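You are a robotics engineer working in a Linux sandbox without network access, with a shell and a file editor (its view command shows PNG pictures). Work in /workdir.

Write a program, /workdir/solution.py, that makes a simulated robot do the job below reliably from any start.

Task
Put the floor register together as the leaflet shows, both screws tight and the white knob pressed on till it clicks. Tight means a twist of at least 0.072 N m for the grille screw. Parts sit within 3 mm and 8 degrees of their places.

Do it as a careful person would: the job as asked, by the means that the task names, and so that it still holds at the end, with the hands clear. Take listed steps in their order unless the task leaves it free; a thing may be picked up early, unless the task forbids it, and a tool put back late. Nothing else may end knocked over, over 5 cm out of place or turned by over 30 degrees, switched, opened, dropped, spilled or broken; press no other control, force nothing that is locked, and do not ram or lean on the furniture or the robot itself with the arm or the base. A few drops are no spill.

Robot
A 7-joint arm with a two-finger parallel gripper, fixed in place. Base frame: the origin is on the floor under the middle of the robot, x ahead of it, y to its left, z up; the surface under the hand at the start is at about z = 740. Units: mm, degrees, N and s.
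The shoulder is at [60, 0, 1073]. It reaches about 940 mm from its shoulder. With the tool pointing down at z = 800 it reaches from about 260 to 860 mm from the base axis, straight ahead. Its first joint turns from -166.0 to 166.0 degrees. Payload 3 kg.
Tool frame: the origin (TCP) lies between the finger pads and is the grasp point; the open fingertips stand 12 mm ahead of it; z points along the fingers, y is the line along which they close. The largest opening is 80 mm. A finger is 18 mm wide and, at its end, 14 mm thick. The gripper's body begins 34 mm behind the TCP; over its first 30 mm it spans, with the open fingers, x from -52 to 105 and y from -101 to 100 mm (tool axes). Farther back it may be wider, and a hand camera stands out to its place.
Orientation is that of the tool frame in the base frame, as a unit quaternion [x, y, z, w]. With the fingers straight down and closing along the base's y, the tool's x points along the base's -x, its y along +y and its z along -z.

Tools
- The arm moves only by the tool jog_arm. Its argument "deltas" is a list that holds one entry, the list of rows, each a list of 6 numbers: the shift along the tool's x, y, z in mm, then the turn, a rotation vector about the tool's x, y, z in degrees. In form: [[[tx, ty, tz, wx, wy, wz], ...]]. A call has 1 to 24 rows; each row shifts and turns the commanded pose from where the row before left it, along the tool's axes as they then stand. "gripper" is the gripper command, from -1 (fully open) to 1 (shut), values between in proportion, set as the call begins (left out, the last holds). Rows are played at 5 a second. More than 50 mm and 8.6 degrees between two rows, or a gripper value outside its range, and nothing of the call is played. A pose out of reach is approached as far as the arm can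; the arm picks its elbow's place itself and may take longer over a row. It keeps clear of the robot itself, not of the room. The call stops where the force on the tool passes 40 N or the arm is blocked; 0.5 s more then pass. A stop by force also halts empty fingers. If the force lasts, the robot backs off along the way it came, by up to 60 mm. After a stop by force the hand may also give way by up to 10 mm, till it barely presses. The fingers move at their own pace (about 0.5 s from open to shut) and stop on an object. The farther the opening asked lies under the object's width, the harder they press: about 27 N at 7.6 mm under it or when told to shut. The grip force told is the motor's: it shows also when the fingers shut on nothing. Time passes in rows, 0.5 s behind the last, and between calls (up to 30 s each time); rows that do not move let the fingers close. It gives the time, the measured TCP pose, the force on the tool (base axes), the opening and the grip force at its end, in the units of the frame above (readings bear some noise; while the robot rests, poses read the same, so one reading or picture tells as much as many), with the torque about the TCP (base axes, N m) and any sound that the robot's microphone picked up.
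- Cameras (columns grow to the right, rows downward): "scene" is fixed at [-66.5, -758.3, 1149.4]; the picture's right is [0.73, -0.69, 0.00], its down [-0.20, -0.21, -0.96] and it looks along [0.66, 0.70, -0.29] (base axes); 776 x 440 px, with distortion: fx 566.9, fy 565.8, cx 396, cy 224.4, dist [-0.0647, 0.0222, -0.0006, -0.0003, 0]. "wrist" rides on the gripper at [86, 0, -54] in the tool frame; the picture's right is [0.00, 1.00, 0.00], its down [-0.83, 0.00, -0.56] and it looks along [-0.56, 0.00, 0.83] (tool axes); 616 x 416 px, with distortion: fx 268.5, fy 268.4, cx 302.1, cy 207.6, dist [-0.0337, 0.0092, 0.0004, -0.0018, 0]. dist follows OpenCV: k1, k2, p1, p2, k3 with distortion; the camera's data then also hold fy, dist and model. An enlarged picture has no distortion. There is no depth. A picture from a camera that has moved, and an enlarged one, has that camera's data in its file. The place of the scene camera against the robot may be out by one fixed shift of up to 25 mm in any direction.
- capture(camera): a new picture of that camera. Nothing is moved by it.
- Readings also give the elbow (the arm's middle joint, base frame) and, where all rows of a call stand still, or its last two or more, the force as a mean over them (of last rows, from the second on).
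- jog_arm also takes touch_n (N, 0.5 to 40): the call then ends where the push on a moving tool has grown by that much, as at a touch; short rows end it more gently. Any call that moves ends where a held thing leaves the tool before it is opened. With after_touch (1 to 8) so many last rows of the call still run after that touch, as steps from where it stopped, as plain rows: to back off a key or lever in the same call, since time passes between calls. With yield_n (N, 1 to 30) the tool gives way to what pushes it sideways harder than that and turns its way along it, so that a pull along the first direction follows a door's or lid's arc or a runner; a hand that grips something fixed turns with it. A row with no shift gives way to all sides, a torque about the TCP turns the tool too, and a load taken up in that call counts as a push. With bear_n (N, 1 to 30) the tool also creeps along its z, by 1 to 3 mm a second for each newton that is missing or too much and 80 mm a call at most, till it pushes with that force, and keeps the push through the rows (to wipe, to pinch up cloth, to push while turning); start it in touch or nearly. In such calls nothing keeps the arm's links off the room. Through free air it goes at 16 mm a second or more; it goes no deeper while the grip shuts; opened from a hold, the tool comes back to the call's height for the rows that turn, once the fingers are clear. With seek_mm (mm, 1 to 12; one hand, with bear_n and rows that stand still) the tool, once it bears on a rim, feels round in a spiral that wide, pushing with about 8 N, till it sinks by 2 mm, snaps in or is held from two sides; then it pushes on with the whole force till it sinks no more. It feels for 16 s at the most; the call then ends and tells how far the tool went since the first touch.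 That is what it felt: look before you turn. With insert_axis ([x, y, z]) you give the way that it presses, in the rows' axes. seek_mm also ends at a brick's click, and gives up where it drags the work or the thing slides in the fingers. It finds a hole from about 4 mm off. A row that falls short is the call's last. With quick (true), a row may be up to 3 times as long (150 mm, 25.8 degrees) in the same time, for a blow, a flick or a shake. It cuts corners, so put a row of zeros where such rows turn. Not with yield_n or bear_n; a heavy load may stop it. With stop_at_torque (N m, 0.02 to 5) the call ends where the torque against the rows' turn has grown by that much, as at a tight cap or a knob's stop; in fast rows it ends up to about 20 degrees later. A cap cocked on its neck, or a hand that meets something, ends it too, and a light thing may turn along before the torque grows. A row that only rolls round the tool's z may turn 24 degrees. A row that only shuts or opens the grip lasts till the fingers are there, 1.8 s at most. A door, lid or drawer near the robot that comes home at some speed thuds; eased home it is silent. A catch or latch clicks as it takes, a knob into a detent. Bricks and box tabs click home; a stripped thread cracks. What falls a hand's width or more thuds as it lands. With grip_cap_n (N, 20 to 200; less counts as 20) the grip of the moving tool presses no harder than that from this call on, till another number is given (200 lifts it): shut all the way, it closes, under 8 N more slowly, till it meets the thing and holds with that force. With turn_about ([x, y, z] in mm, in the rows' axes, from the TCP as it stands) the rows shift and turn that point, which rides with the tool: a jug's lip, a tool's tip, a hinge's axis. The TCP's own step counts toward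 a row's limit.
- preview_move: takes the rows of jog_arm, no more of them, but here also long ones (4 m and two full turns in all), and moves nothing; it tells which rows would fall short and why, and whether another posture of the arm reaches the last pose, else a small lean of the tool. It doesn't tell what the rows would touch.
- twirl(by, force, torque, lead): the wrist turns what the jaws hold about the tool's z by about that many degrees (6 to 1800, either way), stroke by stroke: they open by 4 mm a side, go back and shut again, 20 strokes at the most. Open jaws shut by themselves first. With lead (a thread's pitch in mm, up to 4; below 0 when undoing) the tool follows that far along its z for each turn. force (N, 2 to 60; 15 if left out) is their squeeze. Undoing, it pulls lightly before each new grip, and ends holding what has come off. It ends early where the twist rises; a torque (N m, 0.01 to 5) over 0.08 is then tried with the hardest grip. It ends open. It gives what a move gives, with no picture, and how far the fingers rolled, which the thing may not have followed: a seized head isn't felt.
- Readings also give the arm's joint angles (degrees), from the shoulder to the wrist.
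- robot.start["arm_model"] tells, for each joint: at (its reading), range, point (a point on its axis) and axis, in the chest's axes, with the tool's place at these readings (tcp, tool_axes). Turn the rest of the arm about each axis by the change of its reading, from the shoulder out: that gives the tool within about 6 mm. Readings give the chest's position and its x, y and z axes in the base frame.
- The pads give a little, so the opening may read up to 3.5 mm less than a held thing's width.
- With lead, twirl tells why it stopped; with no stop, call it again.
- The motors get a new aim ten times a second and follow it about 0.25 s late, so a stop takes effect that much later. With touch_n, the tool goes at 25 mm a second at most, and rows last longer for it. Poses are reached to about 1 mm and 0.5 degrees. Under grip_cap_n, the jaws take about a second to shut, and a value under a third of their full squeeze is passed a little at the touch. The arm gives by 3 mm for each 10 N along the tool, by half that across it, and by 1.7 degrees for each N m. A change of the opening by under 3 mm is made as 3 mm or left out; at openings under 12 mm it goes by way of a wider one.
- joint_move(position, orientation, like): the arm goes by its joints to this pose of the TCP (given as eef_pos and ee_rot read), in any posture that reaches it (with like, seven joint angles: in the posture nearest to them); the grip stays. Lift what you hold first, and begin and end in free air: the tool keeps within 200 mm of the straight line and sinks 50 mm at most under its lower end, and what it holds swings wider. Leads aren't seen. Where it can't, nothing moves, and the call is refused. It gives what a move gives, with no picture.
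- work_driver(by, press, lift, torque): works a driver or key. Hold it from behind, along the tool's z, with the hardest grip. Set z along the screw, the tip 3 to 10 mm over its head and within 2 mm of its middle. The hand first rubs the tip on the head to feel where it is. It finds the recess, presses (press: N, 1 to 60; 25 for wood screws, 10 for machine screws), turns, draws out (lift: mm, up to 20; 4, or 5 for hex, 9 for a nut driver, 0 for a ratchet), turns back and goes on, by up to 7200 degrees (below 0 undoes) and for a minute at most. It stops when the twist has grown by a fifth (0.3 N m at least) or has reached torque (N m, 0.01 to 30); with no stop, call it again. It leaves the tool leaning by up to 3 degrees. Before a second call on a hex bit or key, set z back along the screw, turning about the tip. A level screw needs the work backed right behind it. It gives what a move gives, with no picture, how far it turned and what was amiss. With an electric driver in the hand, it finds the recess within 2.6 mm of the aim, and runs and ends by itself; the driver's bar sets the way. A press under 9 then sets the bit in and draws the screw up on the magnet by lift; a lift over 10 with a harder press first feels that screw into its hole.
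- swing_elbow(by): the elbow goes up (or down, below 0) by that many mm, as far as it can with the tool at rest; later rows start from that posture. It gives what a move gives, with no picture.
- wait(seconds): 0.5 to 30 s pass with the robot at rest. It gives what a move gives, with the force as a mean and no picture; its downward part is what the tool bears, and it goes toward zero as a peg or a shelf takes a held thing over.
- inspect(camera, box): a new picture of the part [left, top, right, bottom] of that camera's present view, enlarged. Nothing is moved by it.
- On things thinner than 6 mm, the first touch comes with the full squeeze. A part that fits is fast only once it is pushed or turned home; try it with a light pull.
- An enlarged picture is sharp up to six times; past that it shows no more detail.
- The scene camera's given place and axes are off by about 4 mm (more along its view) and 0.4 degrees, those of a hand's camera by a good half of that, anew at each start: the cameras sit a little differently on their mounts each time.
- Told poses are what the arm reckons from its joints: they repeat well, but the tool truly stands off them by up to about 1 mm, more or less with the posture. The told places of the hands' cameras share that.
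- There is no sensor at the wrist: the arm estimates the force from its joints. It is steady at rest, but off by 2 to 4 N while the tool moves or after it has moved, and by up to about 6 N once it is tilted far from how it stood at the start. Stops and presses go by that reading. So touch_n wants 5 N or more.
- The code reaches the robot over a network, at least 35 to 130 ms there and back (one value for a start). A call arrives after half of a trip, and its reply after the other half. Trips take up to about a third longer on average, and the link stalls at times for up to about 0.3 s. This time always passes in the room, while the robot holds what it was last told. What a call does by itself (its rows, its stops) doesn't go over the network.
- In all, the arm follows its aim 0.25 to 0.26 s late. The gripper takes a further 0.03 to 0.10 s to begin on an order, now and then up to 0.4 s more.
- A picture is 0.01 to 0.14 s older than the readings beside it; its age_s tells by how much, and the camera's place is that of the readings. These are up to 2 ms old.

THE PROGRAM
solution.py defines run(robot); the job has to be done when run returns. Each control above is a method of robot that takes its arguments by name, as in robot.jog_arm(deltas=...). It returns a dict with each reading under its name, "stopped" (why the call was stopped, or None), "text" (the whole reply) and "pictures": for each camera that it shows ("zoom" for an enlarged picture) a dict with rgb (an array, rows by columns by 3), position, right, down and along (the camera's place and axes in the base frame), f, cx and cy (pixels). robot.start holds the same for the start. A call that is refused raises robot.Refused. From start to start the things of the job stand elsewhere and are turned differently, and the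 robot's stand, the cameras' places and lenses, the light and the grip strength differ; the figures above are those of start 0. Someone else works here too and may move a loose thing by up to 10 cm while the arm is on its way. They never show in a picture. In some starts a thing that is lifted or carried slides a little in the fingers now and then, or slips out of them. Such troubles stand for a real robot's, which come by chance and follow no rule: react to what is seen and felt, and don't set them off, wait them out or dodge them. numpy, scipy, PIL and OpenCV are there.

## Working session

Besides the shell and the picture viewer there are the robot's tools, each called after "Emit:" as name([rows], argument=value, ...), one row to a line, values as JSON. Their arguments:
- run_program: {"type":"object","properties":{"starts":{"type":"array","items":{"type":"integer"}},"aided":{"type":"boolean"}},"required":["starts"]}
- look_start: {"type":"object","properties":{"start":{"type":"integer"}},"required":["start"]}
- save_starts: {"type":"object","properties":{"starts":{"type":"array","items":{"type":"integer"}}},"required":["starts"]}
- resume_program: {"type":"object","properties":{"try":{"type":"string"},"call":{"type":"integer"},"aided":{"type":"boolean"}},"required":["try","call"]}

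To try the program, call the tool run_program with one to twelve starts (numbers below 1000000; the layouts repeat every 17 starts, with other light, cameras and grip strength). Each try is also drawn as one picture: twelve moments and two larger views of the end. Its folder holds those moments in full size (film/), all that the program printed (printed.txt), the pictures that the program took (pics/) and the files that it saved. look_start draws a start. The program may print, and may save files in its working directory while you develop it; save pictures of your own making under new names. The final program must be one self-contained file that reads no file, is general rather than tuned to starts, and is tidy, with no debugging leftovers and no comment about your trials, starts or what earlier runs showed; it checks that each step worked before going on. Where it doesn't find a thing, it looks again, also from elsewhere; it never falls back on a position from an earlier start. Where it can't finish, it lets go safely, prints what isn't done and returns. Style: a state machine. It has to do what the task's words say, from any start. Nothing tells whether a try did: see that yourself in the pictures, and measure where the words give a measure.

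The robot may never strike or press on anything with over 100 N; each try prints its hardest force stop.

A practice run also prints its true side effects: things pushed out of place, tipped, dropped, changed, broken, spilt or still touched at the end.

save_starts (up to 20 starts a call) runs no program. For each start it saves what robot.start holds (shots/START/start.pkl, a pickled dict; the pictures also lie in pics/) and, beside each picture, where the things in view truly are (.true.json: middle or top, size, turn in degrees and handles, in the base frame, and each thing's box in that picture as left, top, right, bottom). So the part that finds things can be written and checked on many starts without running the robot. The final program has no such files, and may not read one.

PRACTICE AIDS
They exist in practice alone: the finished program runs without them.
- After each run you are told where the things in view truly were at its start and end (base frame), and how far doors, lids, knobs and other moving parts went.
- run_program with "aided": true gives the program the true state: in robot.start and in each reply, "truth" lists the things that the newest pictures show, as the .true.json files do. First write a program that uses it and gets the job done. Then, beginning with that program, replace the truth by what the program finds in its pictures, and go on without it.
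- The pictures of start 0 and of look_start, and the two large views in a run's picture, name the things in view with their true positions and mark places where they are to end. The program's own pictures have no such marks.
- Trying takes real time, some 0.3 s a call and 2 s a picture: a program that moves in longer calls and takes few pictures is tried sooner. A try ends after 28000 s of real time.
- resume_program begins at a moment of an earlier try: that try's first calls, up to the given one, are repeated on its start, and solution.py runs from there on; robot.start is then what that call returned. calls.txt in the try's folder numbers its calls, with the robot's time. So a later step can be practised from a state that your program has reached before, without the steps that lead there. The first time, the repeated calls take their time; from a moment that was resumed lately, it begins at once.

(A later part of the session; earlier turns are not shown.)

```bash
cd /workdir; sed -n 1,330p dev/p4_job.py
```

```text
# ---------------------------------------------------------------- finding and handling things

class Sought(NamedTuple):
    """How a kind of thing is sought: by which mark at which level, and how it lies from there."""
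    shape: Shape
    mark: Shape
    level: float
    yaws: range
    apart: tuple
    least: float
    lies: tuple = ((0, 0, 0, 0, 0, 0),)


class Long(NamedTuple):
    """A long thing in any attitude shows its tone within radius of its spine's x axis."""
    shape: Shape
    tone: str
    spine: np.ndarray
    length: float
    radius: float
    spins: tuple


class Grip(NamedTuple):
    """Where a thing can be pinched: the point, the line along which, and its width there."""
    point: tuple
    across: tuple
    width: float
    cost: float = 0.0


SOUGHT = {
    "grille": Sought(GRILLE, GRILLE, 11, range(0, 180, 2), (250, 100), 0.35),
    "tie bar": Sought(BAR, BAR, 22, range(0, 180, 2), (250, 30), 0.25, ((0, 0, 5, 0, 0, 0),)),
    "driver": Sought(DRIVER_CAPS, DRIVER, 16, range(0, 360, 3), (40, 40), 0.12, (DRIVER_LIE,)),
    "louver": Sought(LOUVER, BLADE, 1, range(0, 180, 4), (30, 80), 0.2,
                     ((-2.5, 0, 0, 0, 0, 0), (2.5, 0, 0, 0, 0, 180))),
    "knob": Sought(KNOB, KNOB, 17, range(1), (30, 30), 0.3),
    "screw": Sought(SCREW, SCREW, 6, range(0, 360, 30), (25, 25), 0.3),
    "block": Sought(BLOCK, BLOCK, 15, range(0, 180, 6), (70, 40), 0.23),
}
LONG = {
    "louver": Long(LOUVER, "brass", make_pose([-17.1, 0, 2.5], turn_z(90)), 102, 7, tuple(range(0, 360, 30))),
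    "tie bar": Long(BAR, "red", make_pose([0, 0, 12]), 276, 16, tuple(range(0, 360, 30))),
    "grille": Long(GRILLE, "copper", make_pose([0, 0, 9]), 350, 80, (0, 10, -10, 20, -20, 32, -32)),
    "driver": Long(DRIVER_CAPS, "brass", make_pose([25.5, 0, 0]), 101, 22, (0,)),
}
GRIPS = {
    "louver": [Grip((0, 0, 14), (0, 1, 0), 12), Grip((0, 0, 14), (1, 0, 0), 16, 1)]
    + [Grip((0, y, 1.5), (1, 0, 0), 39.5, 3) for y in (-26, 26)]
    + [Grip((x, y, 1), (0, 0, 1), 3, 3) for x in (-14, 14) for y in (-26, 26)],
    "tie bar": [Grip((0, 0, 36), (0, 1, 0), 4), Grip((0, 0, 49), (1, 0, 0), 5.5),
                Grip((0, 0, 34), (1, 0, 0), 15, 6)],
    "grille": [Grip((0, 0, 8), (0, 1, 0), 22)],
    "driver": [Grip((x, 0, 0), (0, 1, 0), 32, abs(x - 22) / 8) for x in (4, 22)],
    "knob": [Grip((0, 0, 8), (0, 1, 0), 19.5), Grip((0, 0, 9), (0, 0, 1), 18, 2)],
}
LAYING_TURNS = np.array([hand_down(0, tilt, roll) for tilt in range(-46, 43, 2) for roll in range(-14, 15, 2)])
ROUND_ABOUT = {"driver": (1, 0, 0), "knob": (0, 0, 1)}
# How far a load keeps from the open register until it has to go over it.
BERTH = {"louver": 55, "screw": 30, "knob": 30}
FLAT = (8, 8, 0, 0, 0, 8)
TIP_REACH = 12.5
CLEARANCE = 22.0


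class Hands:
    """Looking, moving, picking up and putting down; the job's steps build on these.

    held is the thing in the fingers, with its pose in the tool's axes. stray is a thing that was
    let go or lost and has not been seen since, with the pose that it is thought to have.
    """

    def __init__(self, robot):
        self.robot = robot
        self.arm = Arm(robot)
        self.camera = Camera(robot, self.arm)
        self.bench = None
        self.calibrated = False
        self.surveys = itertools.count()
        self.chance = np.random.default_rng(0)
        self.held, self.stray = None, None
        self.home, self.widths = None, None

    # -- moving

    def load(self):
        """Points over the held thing, in the tool's axes."""
        if self.held is None:
            return ()
        return apply(self.held.pose, np.concatenate([skin(b, 10) for b in BULK[self.held.kind]]))

    def clear_level(self, pose, opening, load):
        """(level, room): the lowest level, from this pose up, with room to spare, or with most."""
        rooms = {}
        for lift in (0, 8, 16, 28, 40, 55, 70, 90, 115, 150, 200, 270, 350):
            rooms[lift] = self.bench.room(raised(pose, lift), opening, load=load)
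            if rooms[lift] >= CLEARANCE:
                break
        lift = max(rooms, key=lambda lift: rooms[lift] - lift / 100)
        return pose[2, 3] + lift, rooms[lift]

    def route(self, stops, opening, step):
        """(poses, least room) over whatever stands between the stops; a load goes no higher than need be."""
        poses, load = [stops[0].copy()], self.load()
        for start, goal in zip(stops, stops[1:]):
            corners = np.array([start[:2, 3], goal[:2, 3]])
            if self.held and self.held.kind in BERTH:
                corners = self.bench.way_round(start[:3, 3], goal[:3, 3], BERTH[self.held.kind])
            run = np.r_[0, np.cumsum(np.linalg.norm(np.diff(corners, axis=0), axis=1) + 0.1)]
            leg = way(start, goal, math.inf, 7.5, fewest=run[-1] / (step - 2))
            for pose, at in zip(leg, np.linspace(0, run[-1], len(leg) + 1)[1:]):
                pose[:2, 3] = [np.interp(at, run, corners[:, axis]) for axis in (0, 1)]
            poses += leg
        if self.held:
            for pose in poses:
                pose[2, 3] = min(stops[0][2, 3], stops[-1][2, 3])
        levels, rooms = zip(*[self.clear_level(pose, opening, load) for pose in poses])
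        for index, pose in enumerate(poses):
            pose[2, 3] = max(levels[max(0, index - 1):index + 2])
        return poses, min(rooms[1:])

    def open_air(self, pose):
        """This pose, moved to where nothing tall stands near."""
        x, _, z = apply(inverse(self.bench.pose), pose[:3, 3])
        return make_pose(self.bench.at(np.clip(x, -280, 280), -110, z), pose[:3, :3])

    def travel(self, goal, width=None):
        """To the goal; where something tall is in the way, the hand turns in the open."""
        arm = self.arm
        opening, step = max(arm.width, width or 0), 28 if self.held else 40
        if self.bench.room(goal, opening, load=self.load()) < -1:
            raise Trouble("no room for the hand")
        poses, room = self.route([arm.aim, goal], opening, step)
        if room < 10:
            detour = self.route([arm.aim, self.open_air(arm.aim), self.open_air(goal), goal], opening, step)
            poses, room = detour if detour[1] > room + 2 else (poses, room)
        if room < 2:
            raise Trouble("no free way for the hand")
        options = {} if width is None else {"gripper": 1 - width / 40}
        arm.go(*poses, goal, step=step, **options)

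    def untangle(self):
        """After falling short of a pose: back to an easy posture, and plan with more care."""
        arm = self.arm
        arm.caution = min(1.2 * arm.caution, 1.8)
        if self.bench and not self.held:
            place = self.open_air(raised(arm.aim, 220 - arm.height))[:3, 3]
            with contextlib.suppress(OutOfReach):
                self.travel(make_pose(place, hand_down(heading(place) + 45)))
        arm.do("swing_elbow", by=400)

    def cheapest(self, offers, but=(), least_room=1.5, spare=0.0, load=()):
        """Of (cost, pose, opening, ...) offers, the best for cost, free room and easy reach."""
        best, least = None, np.inf
        for offer in sorted(offers, key=lambda offer: offer[0]):
            strain = self.arm.strain(offer[1])
            cost = offer[0] + 6 * strain ** 2
            if strain < 1 and cost < least:
                room = self.bench.room(offer[1], offer[2], but, load, spare)
                cost += 0.06 * max(0, 12 - room) ** 2
                if room >= least_room and cost < least:
                    best, least = (cost,) + offer[1:], cost
        return best

    def free_spots(self):
        spots = [self.bench.at(x, y) for x in range(-440, 441, 55) for y in range(-170, 101, 45)]
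        return [spot for spot in spots
                if min(thing.distance(spot[None]) for thing in self.bench.things) > 50]

    # -- looking

    def face(self, target, distance, yaw=None, elevation=80, width=None):
        """Takes the camera to look at the target from about that side."""
        yaw = heading(target) if yaw is None else yaw
        offers = []
        for aside, lower, farther in itertools.product(
                (0, 20, -20, 45, -45, 90, -90, 135, -135, 180), (0, 10, 20, 32, -12), (1, 1.3, 1.7)):
            hand = self.camera.vantage(target, distance * farther, yaw + aside, elevation - lower)
            if self.arm.strain(hand) < 0.7:
                hidden = self.bench.hides(target, apply(hand, self.camera.mount[:3, 3]))
                offers.append((abs(aside) / 20 + abs(lower) / 8 + (farther - 1) * 8 + 9 * hidden,
                               hand, max(self.arm.width, width or 0)))
        best = self.cheapest(offers, least_room=20)
        if best is None:
            raise OutOfReach("no place to look from")
        with contextlib.suppress(OutOfReach):
            self.travel(best[1], width)

    def snap(self, target, span):
        """An enlarged picture that reaches span to either side of the target."""
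        lens = self.arm.pose @ self.camera.mount
        return self.camera.take(target + box(span, 0.6 * span, 0) @ lens[:3, :3].T)

    def view(self, target, distance, yaw=None, elevation=80, span=None, width=None):
        self.face(target, distance, yaw, elevation, width)
        return self.camera.take() if span is None else self.snap(target, span)

    def close_up(self, shape, pose, margin):
        """A picture of a shape from where the hand stands."""
        around = box(*[(low - margin, high + margin) for low, high
                       in zip(shape.corners.min(0), shape.corners.max(0))])
        return self.camera.take(apply(pose, around))

    def lookouts(self, again):
        """Takes the camera over each part of the table in turn, the nearest first."""
        spots = [(-300, -120), (-420, 120), (0, 0), (400, 120), (300, -120)] if again else [
            (-370, -30), (0, 20), (370, -30)]
        while spots:
            spot = min(spots, key=lambda s: np.linalg.norm(self.bench.at(*s) - self.arm.pose[:3, 3]))
            spots.remove(spot)
            try:
                self.face(self.bench.at(*spot), 400 if again else 440,
                          yaw_of(self.bench.pose) + (110 if again else 90), 85, 4 if again else 80)
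            except OutOfReach:
                continue
            yield spot

    def survey(self):
        """Pictures of the whole table, and in them the loose things that are not known yet."""
        bench = self.bench
        pictures = [self.camera.take() for _ in self.lookouts(again=next(self.surveys) % 2)]
        self.find_leaflet(pictures)
        for kind, count in self.wanted().items():
            if len(bench.all(kind)) < count:
                self.find(kind, count, pictures)

    def wanted(self):
        raise NotImplementedError

    def find_leaflet(self, pictures):
        bench = self.bench
        known = bench.all("leaflet")
        spots = apply(bench.pose, list(itertools.product(range(-320, 321, 8), range(70, 300, 8), [0])))
        guesses = []
        for yaw in yaw_of(bench.pose) + np.arange(-30, 31, 3):
            contrast = outline_contrast(LEAFLET, pictures, spots, turn_z(yaw))
            guesses.append((contrast.max(), make_pose(spots[contrast.argmax()], turn_z(yaw))))
        guesses.sort(key=lambda guess: -guess[0])
        best = best_fit(fit_shape(LEAFLET, pictures, pose, FLAT, 8, slack=1.5) for _, pose in guesses[:3])
        if best.score > 0.35:
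            bench.forget(*known)
            bench.add("leaflet", best.pose)
        elif not known:
            raise Trouble("the leaflet is not in sight")

    def find(self, kind, count, pictures):
        sought, bench = SOUGHT[kind], self.bench
        hiders = bench.hiders([t for t in bench.things if t.kind in ("stand", "screw")], 1)
        plan = Plan(pictures, nudged(bench.pose, [-10, 10, sought.level, 0, 0, 0]), (565, 285), 2,
                    hiders)
        matches = plan.search(sought.mark, sought.yaws, 7, sought.apart, count + 3, sought.least)
        fits = [(fit_shape(sought.shape, pictures, nudged(pose, lie), FLAT, 8, hiders, 1.2), match)
                for pose, match in matches for lie in sought.lies]
        for fit, _ in sorted(fits, key=lambda pair: -pair[0].score * pair[1]):
            body = apply(fit.pose, sought.shape.middle + box(4, 4, 0) - sought.shape.middle[2] * UP)
            fresh = all(thing.distance(body) > 8 for thing in bench.all(kind))
            if fresh and fit.score > 0.42 and len(bench.all(kind)) < count:
                bench.add(kind, fit.pose)

    def need(self, kind):
        """The known things of a kind; looks for them, twice if need be, where there is none."""
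        for _ in range(2):
            if not self.bench.all(kind):
                self.survey()
        if not self.bench.all(kind):
            self.stray = Thing(kind, self.bench.pose)
            raise Trouble(f"no {kind} in sight")
        return self.bench.all(kind)

    def lose(self, thing, why):
        """The trouble that a known thing has to be sought anew."""
        self.bench.forget(thing)
        self.stray = thing
        return Trouble(why)

    def refit(self, thing, shape, pictures, spread=FLAT, reach=8, least=0.55):
        """Corrects a thing's pose from nearer pictures."""
        hiders = self.bench.hiders([thing] + self.bench.all("stand") + self.bench.all("louver"))
        fit = fit_shape(shape, pictures, thing.pose, spread, reach, hiders)
        if fit.score < least:
            raise self.lose(thing, f"the {thing.kind} is not where it was")
        thing.pose = fit.pose

    def check_hold(self, shape, picture, spread, reach=6, least=0.5, about=0.0):
        """Measures how the held thing sits in the fingers; spread holds at x = about."""
        hand, pivot = self.arm.pose, make_pose([about, 0, 0])
        shape = Shape(*[(tone, corners - [about, 0, 0]) for tone, corners in shape.solids],
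                      sharp=shape.sharp)
        guess = hand @ self.held.pose @ pivot
        fit = best_fit(fit_shape(shape, [picture], raised(guess, -sag), spread, near)
                       for sag, near in ((0, 1.5), (2.5, 1.5), (5, 1.5), (0, reach)))
        if fit.score < least:
            raise Trouble(f"the {self.held.kind} does not sit in the fingers as it should")
        self.held.pose = inverse(hand) @ fit.pose @ inverse(pivot)

    # -- finding a thing in any attitude

    def lookalikes(self, margin):
        """The parts of known things whose colour could be taken for another thing's."""
        return [(pose, corners + margin * np.sign(corners - corners.mean(0)))
                for thing in self.bench.things if thing.kind not in ("frame", "grille", "wall")
                for pose, corners in thing.boxes()[:1]]

    def search(self, kind, place):
        """The pose of a thing that was last known near the place, or None."""
        spots = [self.bench.at(x, y) for x in (-420, -210, 0, 210, 420) for y in (-150, 50)]
        spots.sort(key=lambda spot: np.linalg.norm(spot - place))
        for spot in [np.r_[place[:2], TABLE]] + spots:
            with contextlib.suppress(OutOfReach):
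                pose = self.search_long(kind, spot) if kind in LONG else self.search_small(kind, spot)
                if pose is not None:
                    return pose
        return None

    def search_small(self, kind, spot):
        sought, bench = SOUGHT[kind], self.bench
        picture = self.view(spot, 300, None, 86, 170, 80)
        hiders = [apply(*part) for part in self.lookalikes(1)] if kind == "screw" else []
        plan = Plan([picture], make_pose(spot + sought.level * UP), (200, 200), 1, hiders)
        for pose, _ in plan.search(sought.mark, sought.yaws, 5, sought.apart, 3, 0.8 * sought.least):
            pixel = picture.project(apply(pose, sought.mark.middle * [1, 1, 0]))
            level = bench.level_under(picture.on_level(pixel, TABLE + 70))
            place = picture.on_level(pixel, level + sought.level)
            if bench.bears(place):
                pose = self.locate_screw(place) if kind == "screw" else self.locate_knob(place - 7.5 * UP)
                if pose is not None:
                    return pose
```

```bash
cd /workdir; sed -n 331,600p dev/p4_job.py
```

```text
        return None

    def locate_screw(self, place):
        """Looks at a brass speck from two sides; gives its pose if it is a screw."""
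        pictures, rays = [], []
        for side, elevation in ((-35, 82), (45, 55)):
            try:
                picture = self.view(place, 165, heading(place) + side, elevation, span=34, width=40)
            except OutOfReach:
                return None
            pixel = picture.speck("brass", place, 25, (40, 260))
            if pixel is None:
                return None
            pictures.append(picture)
            rays.append((picture.eye, picture.ray(pixel)))
            place = picture.on_level(pixel, place[2])
        middle = meeting(rays, place)
        for picture, (eye, ray) in zip(pictures, rays):
            picture.pose = shifted(picture.pose, middle - eye - ((middle - eye) @ ray) * ray)
        guesses = [nudged(make_pose(middle, turn_z(yaw) @ turn([0, pitch, 0])), [-6.5, 0, 0, 0, 0, 0])
                   for pitch in range(-81, 90, 18) for yaw in range(0, 360, 15)]
        guesses.sort(key=lambda pose: -sum(
            sample(p.tone("brass"), p.project(apply(pose, SCREW.corners * 0.9))).mean() for p in pictures))
        best = best_fit(fit_shape(SCREW, pictures, guess, (3, 3, 3, 0, 25, 25), 3, slack=0.5)
                        for guess in guesses[:4])
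        return best.pose if best.score > 0.6 else None

    def locate_knob(self, middle):
        """Looks at a white speck from three sides; gives its pose if it is the knob."""
        pictures, fits = self.three_views(middle, 42), []
        for pitch, pace in ((0, 360), (30, 60), (60, 30), (90, 10), (120, 30), (150, 60), (180, 360)):
            for yaw in range(0, 360, pace):
                rot = turn_z(yaw) @ turn([0, pitch, 0])
                each = [fit_shape(KNOB_BODY, [picture], make_pose(middle - 9 * rot[:, 2], rot),
                                  (4, 4, 4, 0, 0, 0), 6, slack=0.3) for picture in pictures]
                rays = [(picture.eye, unit(apply(fit.pose, [0, 0, 9]) - picture.eye))
                        for picture, fit in zip(pictures, each)]
                score = np.mean([fit.score for fit in each]) + 0.05 * (pitch % 90 == 0)
                fits.append(Fit(make_pose(meeting(rays, middle), rot), score, 0))
        best = best_fit(fits)
        middle, rot = best.pose[:3, 3], best.pose[:3, :3]
        if abs(rot[2, 2]) > 0.99:
            face = middle + drum(2, [(9, 1.5), (9, 6.2)])
            bore, ring = sample(pictures[1].tone("white"), pictures[1].project(face)).reshape(2, -1).mean(1)
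            rot = turn([0, 180 * (bore < ring - 0.4), 0])
        return make_pose(middle - 9 * rot[:, 2], rot) if best.score > 0.5 else None

    def three_views(self, place, span):
        return [self.view(place, 120 + 0.8 * span, heading(place) + side, elevation, span, 80)
                for side, elevation in ((50, 62), (0, 88), (-50, 62))]

    def spines(self, kind, pictures, place, half):
        """The ends of the stretches of line round a place where a long thing may lie."""
        long = LONG[kind]
        pitch = 2.5 if long.radius < 10 else 4.0
        axes = [np.arange(at - half, at + half, pitch) for at in place[:2]]
        heights = np.arange(1, 230 if kind == "driver" else 100, pitch)
        points = np.stack(np.meshgrid(*axes, TABLE + heights), -1).reshape(-1, 3)
        rods = [thing.solids(1)[0] for thing in self.bench.things if "louver" in thing.kind]
        points = carve(pictures, long.tone, points, min(2.5 * long.radius + 8, 80), rods)
        points = points[self.bench.bears(points)]
        for pose, corners in self.lookalikes(5):
            points = points[box_gaps(corners, apply(inverse(pose), points)) > 0]
        points = points[::len(points) // 3000 + 1]
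        for _ in range(3):
            if len(points) > 20:
                ends, near = line_through(points, long.radius, long.length, self.chance)
                points = points[~near]
                if np.linalg.norm(ends[1] - ends[0]) > 0.25 * long.length:
                    yield ends

    def search_long(self, kind, spot):
        long = LONG[kind]
        span = max(190, 0.75 * long.length)
        for ends in self.spines(kind, self.three_views(spot + 20 * UP, span), spot, span):
            middle, close = ends.mean(0), 0.6 * long.length + 50
            pictures = self.three_views(middle, close)
            for nearer in itertools.islice(self.spines(kind, pictures, middle, close), 1):
                fit = self.fit_long(long, pictures, nearer)
                known = any(np.linalg.norm(thing.place - fit.pose[:3, 3]) < 8 for thing in self.bench.things
                            if kind in thing.kind)
                if fit.score > 0.45 and not known:
                    return fit.pose
        return None

    def fit_long(self, long, pictures, ends):
        """The best fit of a long thing whose spine runs through the ends."""
        def fit_at(spine):
            fit = fit_shape(long.shape, pictures, spine @ inverse(long.spine), (5, 5, 5, 10, 10, 10),
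                            5 + long.length / 50, slack=0.8)
            corners = apply(fit.pose, long.shape.corners)
            sunk = np.any((corners[:, 2] < TABLE - 4) & self.bench.bears(corners))
            return fit._replace(score=fit.score + 0.05 * (fit.pose[2, 2] - 1) - 0.5 * sunk)

        spines = []
        for first, last in (ends, ends[::-1]):
            along, unseen = unit(last - first), long.length - np.linalg.norm(last - first)
            rot = turn_z(heading(along)) @ turn([0, angle_between(along, UP) - 90, 0])
            for slide, spin in itertools.product((-0.5, 0, 0.5) if unseen > 8 else (0,), long.spins):
                spines.append(make_pose(ends.mean(0) + slide * unseen * along, rot @ turn([spin, 0, 0])))
        best = best_fit(map(fit_at, spines))
        for _ in range(2):
            best = best_fit([best] + [
                fit_at(nudged(best.pose @ long.spine, [slide * long.length, 0, 0, 0, 0, 0]))
                for slide in (0, 0.03, -0.03, 0.06, -0.06)])
        return best

    # -- picking up and putting down

    def take_hold(self, thing, grasp, widths):
        """From above the grasp: down, shut, and check that the opening lies within widths."""
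        arm = self.arm
        above = arm.aim[2, 3] - grasp[2, 3]
        arm.go(raised(grasp, above), step=15)
        if arm.feel(-(above - 3) * UP, 10, step=5):
            raise self.lose(thing, f"something is in the way of the {thing.kind}")
        with contextlib.suppress(Trouble):
            arm.settle(grasp, (1.0, 0.8, 0.8), 2, touch_n=12)
        self.shut_on(thing, widths)

    def pinch(self, thing, grip, widths, aside=0.0, sink=2.5):
        """From above the grip: down till the fingertips touch, aside as far as is free, and shut."""
        arm = self.arm
        arm.go(raised(grip, arm.aim[2, 3] - grip[2, 3]), step=15)
        touched = arm.feel((grip[2, 3] + 14 - arm.aim[2, 3]) * UP, 10, step=5)
        if not touched:
            arm.settle(raised(grip, 14), (0.6, 0.6, 0.8), 3, touch_n=12)
            arm.feel(-(14 + sink) * UP, 6)
        if arm.pose[2, 3] > grip[2, 3] + 2.5:
            raise self.lose(thing, f"something is in the way of the {thing.kind}")
        if aside:
            arm.rise(1.5)
            arm.feel(aside * unit(grip[:3, 0] * [1, 1, 0]), 5, step=1)
            arm.feel(-2.5 * UP, 5, step=1)
        self.shut_on(thing, widths)

    def shut_on(self, thing, widths):
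        arm = self.arm
        opening = arm.width
        if not widths[0] < arm.grip(0) < widths[1]:
            arm.grip(opening)
            raise self.lose(thing, f"the fingers missed the {thing.kind}")
        self.bench.forget(thing)
        self.held, self.stray = Thing(thing.kind, inverse(arm.pose) @ thing.pose), None
        self.home, self.widths = thing.pose, widths

    def centre_hold(self, point=(0, 0, 0), across=(0, 1, 0)):
        """The jaws have centred this point of the held thing, and squared its sides there."""
        hold = self.held.pose
        line = hold[:3, :3] @ across
        rot = turn_onto(line, [0, np.sign(line[1]), 0]) @ hold[:3, :3]
        self.held.pose = make_pose(apply(hold, point) * [1, 0, 1] - rot @ point, rot)

    def hand_for(self, pose):
        """The hand's pose that brings the held thing to this pose."""
        return pose @ inverse(self.held.pose)

    def tip(self):
        """Where the working end of the held screw, driver or knob is."""
        return apply(self.arm.pose @ self.held.pose, [TIPS[self.held.kind], 0, 0])

    def tip_is_at(self, point, direction):
        """A touch has shown that, along this direction, the tip is level with the point."""
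        shift = direction * ((point - self.tip()) @ direction)
        self.held.pose = shifted(self.held.pose, shift @ self.arm.pose[:3, :3])

    def upright(self, tip, yaw):
        """The hand that holds the screw or driver plumb, with its tip at that point."""
        hold = self.held.pose
        rot = turn_onto(hand_down(yaw) @ hold[:3, 0], -UP) @ hand_down(yaw)
        return make_pose(tip - rot @ apply(hold, [TIPS[self.held.kind], 0, 0]), rot)

    def slant(self):
        """By how much the held screw or driver points off the fingers' line, toward the camera."""
        return math.degrees(math.atan2(self.held.pose[0, 0], self.held.pose[2, 0]))

    def propped(self, tip, yaw, lean, tilt):
        """The hand, so tilted, with the held thing's tip at a point and its shaft leaning so."""
        pivot = tip - TIPS[self.held.kind] * hand_down(yaw, lean)[:, 2]
        return make_pose(pivot - hand_down(yaw, tilt) @ self.held.place, hand_down(yaw, tilt))

    def swivelled(self, slant):
        """The held thing has been swung in the fingers to this slant."""
        self.held.pose = make_pose(self.held.place,
                                   turn([0, slant - self.slant(), 0]) @ self.held.pose[:3, :3])

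    def put_down(self, pose):
        """Lowers the held thing to about this pose until it rests there, and lets go."""
        self.travel(raised(self.hand_for(pose), 25))
        if not self.arm.feel(-17 * UP, 8, step=3):
            self.arm.feel(-16 * UP, 6)
        self.let_go(self.arm.width + 12, 50)

    def let_go(self, width, height):
        self.arm.grip(width)
        self.held, self.stray = None, Thing(self.held.kind, self.arm.pose @ self.held.pose)
        self.arm.rise(min(height, 15), step=5)
        self.arm.rise(height - min(height, 15), step=25)

    # -- righting a thing that lies awkwardly

    @staticmethod
    def righting(kind, up, turns):
        """(cost, turn): of these turns of the hand, the one that brings the tool's up nearest to up."""
        leans = np.degrees(np.arccos(np.clip(turns[:, 2] @ up, -1, 1)))
        costs = leans / (2 if kind == "tie bar" else 6) + 3 * np.abs(turns[:, 2, 1])
        return costs.min(), turns[costs.argmin()]

    def grip_offers(self, thing, pose, grip):
        """(cost, hand, opening, pose, grip) for each way to put the fingers round this grip."""
        point = apply(pose, grip.point)
        turns = LAYING_TURNS[LAYING_TURNS[:, 2, 0] > -(grip.point[2] + 18) / 100]
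        for across in np.outer((1, -1), pose[:3, :3] @ grip.across):
            slope = 90 - angle_between(across, UP)
            rolls = {float(np.clip(slope, -most, most)) for most in (4, 12, 22) if abs(slope) < most + 28}
            for roll, tilt in itertools.product(rolls, (-48, -40, -28, -14, 0, 14)):
                rot = turn_z(heading(across) - 90) @ turn([roll, 0, 0]) @ hand_down(0, tilt)
                up = turn_onto(across @ rot, [0, 1, 0]) @ (pose[:3, 2] @ rot)
                cost = (grip.cost + self.righting(thing.kind, up, turns)[0] + abs(tilt) / 15
                        + abs(roll) / 10 + abs(slope - roll) / 4)
                for depth, gap in itertools.product((2, 7, 10.5), (16, 9)):
                    hand = make_pose(point - rot @ [tilt * depth / 90, 0, depth], rot)
                    opening = grip.width + gap
                    sunk = TABLE - apply(hand, np.concatenate(fingertips(opening)))[:, 2].min()
                    if sunk < 1.5:
                        yield (cost + depth / 5 + 12 / gap + self.chance.uniform(0, 1.5),
                               raised(hand, max(sunk, 0)), opening, pose, grip)

    def plan_rescue(self, thing):
        """Any grip on the thing after which it can be set down about right."""
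        axis = np.array(ROUND_ABOUT.get(thing.kind, (0, 0, 0)))
        poses = [thing.pose @ make_pose([0, 0, 0], turn(axis * spin))
                 for spin in (range(0, 360, 15) if axis.any() else [0])]
        offers = [offer for pose in poses for grip in GRIPS[thing.kind]
                  for offer in self.grip_offers(thing, pose, grip)]
        if not axis.any():
            offers = [offer for offer in offers if self.arm.strain(offer[1]) < 1 and thing.distance(
                apply(offer[1], hand_skin(2 * math.ceil(offer[2] / 2))), hollow=True) > 1]
        return self.cheapest(offers, [thing], 0.5, spare=3)

    def plan_bed(self, wishes, holds):
        """A pose for the held thing on the table: one of the wishes, or where a hold is easy."""
        hold, load = self.held.pose, self.load()
        low, body = np.r_[load, np.concatenate(fingertips(self.arm.width))], hand_skin(20)
        spare = (body[body[:, 2] < -15] @ LAYING_TURNS[:, 2].T).min(0) - (low @ LAYING_TURNS[:, 2].T).min(0)
        _, lean = self.righting(self.held.kind, hold[:3, 2], LAYING_TURNS[spare > 4.5])
        lowest = (low @ lean[2]).min()
        beds = [(-20, wish) for wish in wishes] + [
            (0, flat_pose(*spot[:2], yaw_of(self.bench.pose) + yaw))
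            for spot in self.free_spots() for yaw in range(0, 360, 45)]
        offers = []
        for cost, bed in beds:
            rot = turn_z(yaw_of(bed) - heading(lean @ hold[:3, 1]) + 90) @ lean
            hand = make_pose([*(bed[:3, 3] - rot @ hold[:3, 3])[:2], TABLE - lowest], rot)
            cost += (np.linalg.norm(hand[:3, 3] - self.arm.pose[:3, 3]) / 80 + self.chance.uniform(0, 1)
                     + 6 * min(self.arm.strain(bed @ easy) for easy in holds))
            offers.append((cost, hand, self.arm.width + 12))
        plan = self.cheapest(offers, least_room=4, spare=8, load=load)
        if plan is None:
            raise Trouble(f"no free place for the {self.held.kind}")
        return plan[1] @ hold
```

```bash
cd /workdir; cat dev/p5_steps.py dev/p9_run.py
```

```text
# ---------------------------------------------------------------- the job

SLOTS = [-126.0 + 42 * k for k in range(7)]
HOLES = [-163.0, 163.0]
LEDGE, BAR_LEVEL, GRILLE_LEVEL, PLATE, KNOB_LEVEL, STEM_TOP = 12.0, 19.0, 50.0, 61.0, 63.0, 72.0
HEAD_HEIGHT, KNOB_HEIGHT = 4.0, 18.0
HOLE_TO_END = 14.4
THREAD_PITCH, THREAD_LENGTH = 0.8, 5.0
TIGHT = 0.15
MOST_SLANT = 4.0
MOST_VISITS = 9


class Job(Hands):
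    """A state machine: each step does one thing, checks it and names the next step.

    A step that names none leaves the choice to next_task.
    """

    def __init__(self, robot):
        super().__init__(robot)
        self.frame, self.grille = None, None
        self.fitted = {}
        self.empty_holes = list(HOLES)
        self.loose_heads = {}
        self.driver_home = None
        self.done = set()

    def wanted(self):
        counts = {"grille": 1, "tie bar": 1, "driver": 1, "louver": len(self.empty_slots()),
                  "knob": 1, "block": 1}
        return {kind: 0 if kind in self.done else count for kind, count in counts.items()}

    def empty_slots(self):
        return [x for x in SLOTS if x not in self.fitted]

    def in_frame(self, x, z):
        return nudged(self.frame, [x, 0, z, 0, 0, 0])

    # -- the frame

    def find_frame(self):
        arm, camera = self.arm, self.camera
        arm.go(raised(arm.aim, max(0, 400 - arm.height)), gripper=-1.0)
        for azimuth in (0, 40, -40, 80, -80):
            area = flat_pose(*(turn_z(azimuth) @ [500, 0, 0])[:2], azimuth)
            arm.go(camera.vantage(area[:3, 3], 560, azimuth, 85))
            picture = camera.take()
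            plan = Plan([picture], raised(area, 50), (380, 600), 3)
            for pose, _ in plan.search(FRAME_WALLS, range(0, 180, 3), 14, 80, 3, 0.2):
                fit = fit_shape(FRAME, [picture], pose, FLAT, 12, slack=2)
                if fit.score > 0.55 and self.measure_frame(fit.pose, picture):
                    return self.look_round
        raise Trouble("the frame is not in sight")

    def measure_frame(self, pose, overview):
        arm, camera = self.arm, self.camera
        if pose[:2, 1] @ pose[:2, 3] < 0:
            pose = nudged(pose, [0, 0, 0, 0, 0, 180])
        wood = overview.project(apply(pose, skin(box(450, (-250, 100), 0), 15)))
        camera.tint = [float(np.median(sample(hue, wood[overview.shows(wood)])))
                       for hue in overview.hues()]
        above = camera.vantage(apply(pose, [0, 0, RIM_HEIGHT]), 300, yaw_of(pose) + 90, 88)
        for x, y, least in ((0, 0, 0.7), (-380, -150, 0.68), (380, -150, 0.65), (-300, -250, 0.6), (0, 0, 0.5)):
            if not self.calibrated:
                arm.go(shifted(above, pose[:3, :3] @ [x, y, 0]))
                self.calibrated = camera.calibrate(least)
        arm.go(above)
        picture = self.close_up(FRAME, pose, 12)
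        fit = fit_shape(FRAME_RIM, [picture], pose, (8, 8, 3, 0, 0, 8), 10, slack=0.8)
        if fit.score < 0.7:
            return False
        pose = raised(fit.pose, TABLE - fit.pose[2, 3])
        self.bench = Bench(pose)
        self.frame = max((pose, nudged(pose, [0, 0, 0, 0, 0, 180])),
                         key=lambda frame: self.post_glint(picture, frame))
        self.bench.add("frame", self.frame)
        return True

    @staticmethod
    def post_glint(picture, frame):
        """How bright the posts' tops are, were the frame to face this way."""
        tops = [[x - 17 + side + across, y, 27.5] for x in SLOTS for side in (-6.8, 6.8)
                for y in (-48.5, 48.5) for across in (-0.7, 0, 0.7)]
        return -sample(picture.tone("dark"), picture.project(apply(frame, tops))).mean()

    def look_round(self):
        self.survey()
        if any(len(self.bench.all(kind)) < count for kind, count in self.wanted().items()
               if kind != "block"):
            self.survey()
        for bar in self.bench.all("tie bar"):
            self.note_stand(bar)

    # -- louvers

    def plan_louver(self, louver):
        """(cost, grasp, opening): a grip across the fork that also reaches an empty slot."""
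        offers = []
        for side, tilt in itertools.product((0, 180), (0, -10, 8)):
            seated = make_pose([0, 0, 18], hand_down(side, tilt))
            strain = min(self.arm.strain(self.in_frame(x, LEDGE) @ seated) for x in self.empty_slots())
            for height, roll in ((18, 0), (23, 0), (23, 4), (23, -4), (23, 9), (23, -9)):
                hold = make_pose([0, 0, height], hand_down(side, tilt, roll))
                cost = abs(tilt) / 4 + abs(roll) / 2 + (height - 18) / 2 + 6 * strain ** 2
                if strain < 1:
                    offers.append((cost, louver.pose @ hold, 32))
        return self.cheapest(offers, [louver])

    def take_louver(self):
        louvers = self.need("louver")
        plans = [(self.plan_louver(louver), louver) for louver in louvers]
        plans = [(plan, louver) for plan, louver in plans if plan]
        if not plans:
            raise self.lose(self.chance.choice(louvers), "no louver lies handy")
        (_, grasp, _), louver = max(plans, key=lambda pair: self.arm.strain(
            self.in_frame(0, LEDGE) @ inverse(pair[1].pose) @ pair[0][1]) - 0.02 * pair[0][0])
        hold = inverse(louver.pose) @ grasp
        self.travel(raised(grasp, 65), width=32)
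        self.refit(louver, LOUVER, [self.close_up(LOUVER, louver.pose, 12)])
        self.take_hold(louver, louver.pose @ hold, (9, 14))
        self.centre_hold()
        self.arm.rise(25)
        return self.seat_louver

    def refit_frame(self, picture, hiders):
        """The frame as this posture of the arm sees it; only its sides are seen well."""
        fit = fit_shape(FRAME_RIM, [picture], self.frame, (0, 2, 0.5, 0, 0.3, 0.2), 3, hiders, 0.6)
        return nudged(self.frame, offset(self.frame, fit.pose) * [0, 1, 0, 0, 0, 1] * (fit.score > 0.5))

    def seat_louver(self):
        arm = self.arm
        slot = min(self.empty_slots(), key=lambda x: arm.strain(self.hand_for(self.in_frame(x, LEDGE))))
        self.travel(self.hand_for(self.in_frame(slot, RIM_HEIGHT + 25)))
        for along, aside in ((0, 0), (0, 0), (1.5, 1), (-1.5, -1), (0, 2), (0, -2)):
            arm.go(self.hand_for(self.in_frame(slot, RIM_HEIGHT + 7)), step=10)
            picture = self.camera.take(apply(self.in_frame(slot, RIM_HEIGHT), box(40, 66, (0, 15))))
            self.check_hold(ROD, picture, (3, 0.5, 3, 2, 0, 0.3), least=0.6)
            frame = self.refit_frame(picture, LOUVER.placed(arm.pose @ self.held.pose))
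            seat = nudged(frame, [slot + along, aside, LEDGE, 0, 0, 0])
            arm.settle(self.hand_for(raised(seat, RIM_HEIGHT - LEDGE + 3)), (1.5, 0.4, 1.5))
            if not arm.feel(-(RIM_HEIGHT - LEDGE - 3) * UP, 10, step=3):
                arm.feel(-9 * UP)
            if (arm.pose @ self.held.pose)[2, 3] < seat[2, 3] + 1.8:
                break
        else:
            raise Trouble("the louver does not go down into its notches")
        self.let_go(26, 60)
        if not self.louver_seated(slot, self.close_up(LOUVER, seat, 10)):
            raise Trouble("the louver is not seen in its notches")
        self.note_fitted("louver", self.in_frame(slot, LEDGE))

    def louver_seated(self, slot, picture):
        seat = self.in_frame(slot, LEDGE)
        fit = fit_shape(LOUVER, [picture], seat, (4, 1, 0, 0, 0, 4), 5)
        miss = offset(seat, fit.pose)
        return fit.score > 0.35 and abs(miss[0]) < 3.5 and abs(miss[5]) < 3

    def check_louvers(self):
        picture = self.view(self.in_frame(0, LEDGE)[:3, 3], 290, yaw_of(self.bench.pose) + 90, 88, 175, 80)
        for slot in SLOTS:
            if not (self.louver_seated(slot, picture) or self.louver_seated(
                    slot, self.view(self.in_frame(slot, LEDGE)[:3, 3], 200, None, 88, 80, 60))):
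                self.bench.forget(self.fitted[slot])
                self.stray = Thing("louver", self.fitted.pop(slot).pose)
                raise Trouble("a louver does not lie in its notches")
        return self.take_bar

    # -- tie bar

    def note_stand(self, bar):
        """A bar that is off the table sits in its stand."""
        if bar.place[2] > TABLE + 2.5:
            self.bench.forget(*self.bench.all("stand"))
            self.bench.add("stand", raised(bar.pose, TABLE - bar.place[2]))

    def plan_bar(self, bar):
        offers = []
        for end, tilt in itertools.product((0, 180), (0, -10)):
            hold = make_pose([0, 0, 37], hand_down(end, tilt))
            strain = min(self.arm.strain(self.bar_seat(way) @ hold) for way in (0, 180))
            offers.append((abs(tilt) / 4 + 6 * strain ** 2, bar.pose @ hold, 26, hold))
        return self.cheapest(offers, [bar])

    def take_bar(self):
        bar = self.need("tie bar")[0]
        facing = heading(bar.place)
        side = facing + wrap(yaw_of(bar.pose) + 90 - facing, 180)
        pictures = [self.view(apply(bar.pose, BAR.middle), 250, side, 55, span=160)]
        self.refit(bar, BAR, pictures, (8, 8, 0, 0, 0, 8))
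        plan = self.plan_bar(bar)
        if plan is None:
            raise self.lose(bar, "the tie bar does not stand handy")
        _, grasp, width, hold = plan
        self.travel(raised(grasp, 60), width)
        pictures.append(self.camera.take(apply(bar.pose, box(100, 25, (0, 54)))))
        self.refit(bar, BAR, pictures, (3, 3, 1.5, 3, 0.5, 2), 4)
        self.note_stand(bar)
        self.take_hold(bar, bar.pose @ hold, (1.5, 6))
        self.centre_hold((0, 0, 37))
        self.arm.rise(25, step=4)
        return self.seat_bar

    def bar_seat(self, way, frame=None):
        return nudged(self.frame if frame is None else frame, [0, 0, BAR_LEVEL, 0, 0, way])

    def seat_bar(self):
        arm = self.arm
        way = min((0, 180), key=lambda way: arm.strain(self.hand_for(self.bar_seat(way))))
        self.travel(self.hand_for(raised(self.bar_seat(way), 60)))
        for along in (0, 1.5, -1.5, 3, -3):
            arm.go(self.hand_for(raised(self.bar_seat(way), 22)), step=8)
            picture = self.camera.take()
            self.check_hold(BAR, picture, (0, 0.5, 0, 0.3, 0, 1))
            frame = self.refit_frame(picture, [])
            seat = nudged(self.bar_seat(way, frame), [along, 0, 0, 0, 0, 0])
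            arm.settle(self.hand_for(raised(seat, 17)), (0.6, 0.5, 1.5))
            arm.feel(-20 * UP, 10)
            if (arm.pose @ self.held.pose)[2, 3] < seat[2, 3] + 1.8:
                break
        else:
            raise Trouble("the tie bar does not go down onto the pins")
        self.let_go(24, 60)
        self.note_fitted("tie bar", self.bar_seat(0))

    def check_bar(self):
        seat = self.bar_seat(0)
        for aside, elevation in ((90, 50), (110, 60)):
            picture = self.view(apply(seat, BAR.middle), 230, yaw_of(self.bench.pose) + aside, elevation, 160)
            fit = fit_shape(BAR_BACK, [picture], seat, (4, 0.8, 4, 0, 2, 0.5), 5)
            miss = offset(seat, fit.pose)
            if fit.score > 0.4 and abs(miss[0]) < 3 and abs(miss[2]) < 3.5 and abs(miss[4]) < 1.6:
                return self.clear_screws
        self.done.remove("tie bar")
        raise self.lose(self.bench.all("tie bar")[0], "the tie bar does not sit on the pins")

    # -- things that fell, were moved or lie awkwardly

    def note_fitted(self, kind, seat):
        self.stray = None
        if kind == "louver":
            self.fitted[round(offset(self.frame, seat)[0])] = self.bench.add("fitted louver", seat)
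        else:
            self.bench.add(kind, seat)
            self.done.add(kind)

    def seat_of(self, thing):
        """The seat that a louver, the tie bar or the grille lies in, or None."""
        seats = {"louver": [self.in_frame(x, LEDGE) for x in self.empty_slots()],
                 "tie bar": [self.bar_seat(0), self.bar_seat(180)],
                 "grille": [self.grille_seat(0), self.grille_seat(180)]}.get(thing.kind, [])
        limits = {"louver": (3.5, 3.5, 4, 4, 14, 3), "tie bar": (2.8, 3, 2.8, 12, 1.2, 1.2),
                  "grille": (2.8, 2.8, 2.5, 1.5, 0.8, 1)}
        return next((seat for seat in seats
                     if np.all(np.abs(offset(seat, thing.pose)) < limits[thing.kind])), None)

    def lies_handy(self, thing):
        """Whether the thing's own step can take it as it lies; if so its pose is made level."""
        kind, pose = thing.kind, thing.pose
        level = pose[2, 3] if kind == "tie bar" and pose[2, 3] < TABLE + 8 else TABLE
        usual = nudged(flat_pose(*pose[:2, 3], yaw_of(pose), level),
                       DRIVER_LIE if kind == "driver" else np.zeros(6))
        miss = np.abs(offset(usual, pose)[2:5])
        if np.any(miss > (3.5, 2.5, 1.2) if kind == "grille" else miss > (3.5, 8, 5)):
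            return False
        thing.pose = usual
        if kind == "driver" and not self.loose_heads:
            return self.at_home(usual)
        plan = {"louver": self.plan_louver, "tie bar": self.plan_bar, "grille": self.plan_grille,
                "driver": self.plan_driver, "knob": self.plan_knob}[kind]
        return self.bench.all("frame")[0].distance(thing.place[None]) > 0 and plan(thing) is not None

    def find_stray(self):
        thing, kind = self.stray, self.stray.kind
        if kind == "screw" and self.grille is not None:
            for x in self.empty_holes:
                if np.linalg.norm((self.hole(x) - thing.place)[:2]) < 12:
                    top = self.measure_head(self.hole(x))
                    if top is not None:
                        return self.note_screw(x, top)
        pose = self.search(kind, thing.place)
        if pose is None:
            self.stray = None
            raise Trouble(f"the {kind} is nowhere in sight")
        thing.pose = pose
        if self.seat_of(thing) is not None:
            return self.note_fitted(kind, self.seat_of(thing))
        if kind == "knob" and np.linalg.norm(offset(self.in_frame(0, KNOB_LEVEL + 3), pose)[:3] / [3.5, 3.5, 5]) < 1:
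            return self.press_knob
        if kind != "screw" and not self.lies_handy(thing):
            return self.take_stray
        self.bench.add(kind, thing.pose)
        self.stray = None
        return None

    def take_stray(self):
        thing = self.stray
        plan = self.plan_rescue(thing)
        if plan is None:
            raise Trouble(f"the {thing.kind} lies where the fingers cannot reach it")
        _, hand, opening, thing.pose, grip = plan
        self.bench.things.append(thing)
        try:
            self.travel(raised(hand, 50), opening)
        finally:
            self.bench.forget(thing)
        grounded = apply(hand, np.concatenate(fingertips(opening)))[:, 2].min() < TABLE + 1
        self.pinch(thing, hand, (max(grip.width - 4.5, 0.4), grip.width + 3.5), sink=2.5 * grounded)
        self.centre_hold(grip.point, grip.across)
        self.arm.rise(25, step=4)
        return self.lay_stray

    def lay_stray(self):
        wishes, holds = [], [make_pose([0, 0, 18], hand_down(side)) for side in (0, 180)]
        if self.held.kind == "driver":
            holds = [make_pose([4, 0, 16], hand_down(180, -40))]
            wishes = [] if self.at_home(self.home) else [self.driver_home]
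        self.put_down(self.plan_bed(wishes, holds))

    # -- the state machine

    def next_task(self):
        """The step with which the empty hand goes on; None when nothing is left."""
        if self.bench is None:
            return self.find_frame
        for due, step in (
                (not self.bench.all("leaflet"), self.look_round),
                (self.stray, self.find_stray),
                (self.empty_slots(), self.take_louver),
                ("tie bar" not in self.done, self.check_louvers),
                ("grille" not in self.done, self.check_bar),
                (len(self.empty_holes) == len(HOLES), self.check_grille),
                (any(self.proud(x) > 3.6 for x in self.loose_heads), self.run_in_screw),
                (self.empty_holes, self.take_screw),
                (self.loose_heads, self.take_driver),
                ("knob" not in self.done, self.take_knob),
                ("job" not in self.done, self.finish)):
            if due:
                return step
        return None

    def progress(self):
        return (len(self.fitted), len(self.done), len(self.empty_holes), len(self.loose_heads),
                self.stray.kind if self.stray else None)

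    def undone(self):
        left = [f"{len(self.empty_slots())} louvers"] * bool(self.empty_slots())
        left += [f"the {kind}" for kind in ("tie bar", "grille", "knob") if kind not in self.done]
        left += [f"{len(self.empty_holes)} screws to put in"] * bool(self.empty_holes)
        left += [f"{len(self.loose_heads)} screws to tighten"] * bool(self.loose_heads)
        return left + ([f"the {self.stray.kind} to find or put in its place"] if self.stray else [])

    def put_back(self):
        if self.held.kind == "driver" and abs(self.slant()) < 60:
            self.lay_driver()
        elif self.held.kind == "screw":
            self.put_down(self.screw_bed())
        else:
            self.put_down(self.home)

    def recover(self, trouble, put_back):
        """Frees the hand after a setback, and notes whether it still holds its thing."""
        arm = self.arm
        for _ in range(3):
            try:
                arm.rest()
                arm.aim = arm.pose
                if self.held and not self.widths[0] < arm.width < self.widths[1]:
                    self.held, self.stray = None, Thing(self.held.kind, arm.pose @ self.held.pose)
                if not self.held and arm.width > 2 and arm.reply["finger_force"] > 5:
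                    arm.grip(arm.width + 12)
                if arm.height < 250:
                    arm.rise(25 if self.held else 50, step=6)
                if isinstance(trouble, OutOfReach):
                    self.untangle()
                if self.held and put_back:
                    self.put_back()
                return
            except (Trouble, self.robot.Refused) as further:
                print(f"recover: {further}")
                trouble = further

    def work(self, step):
        """Runs the steps. After trouble a step with a thing in hand is tried once more."""
        visits = collections.Counter()
        while step:
            stage, carrying = (step.__name__, self.progress()), bool(self.held)
            if all(self.progress()[:4] != seen[1][:4] for seen in visits):
                self.arm.caution = 1.0
            visits[stage] += 1
            if visits[stage] > MOST_VISITS:
                self.recover(None, put_back=True)
                return
            try:
                step = step() or self.next_task()
            except (Trouble, self.robot.Refused) as trouble:
                print(f"{step.__name__}: {trouble}")
                self.recover(trouble, put_back=not carrying or visits[stage] % 2 == 0)
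                if not self.held:
                    step = self.next_task()
                elif not carrying:
                    step = self.lay_stray


def run(robot):
    job = Job(robot)
    job.work(job.find_frame)
    if job.undone():
        print("Not done:", ", ".join(job.undone()))
```

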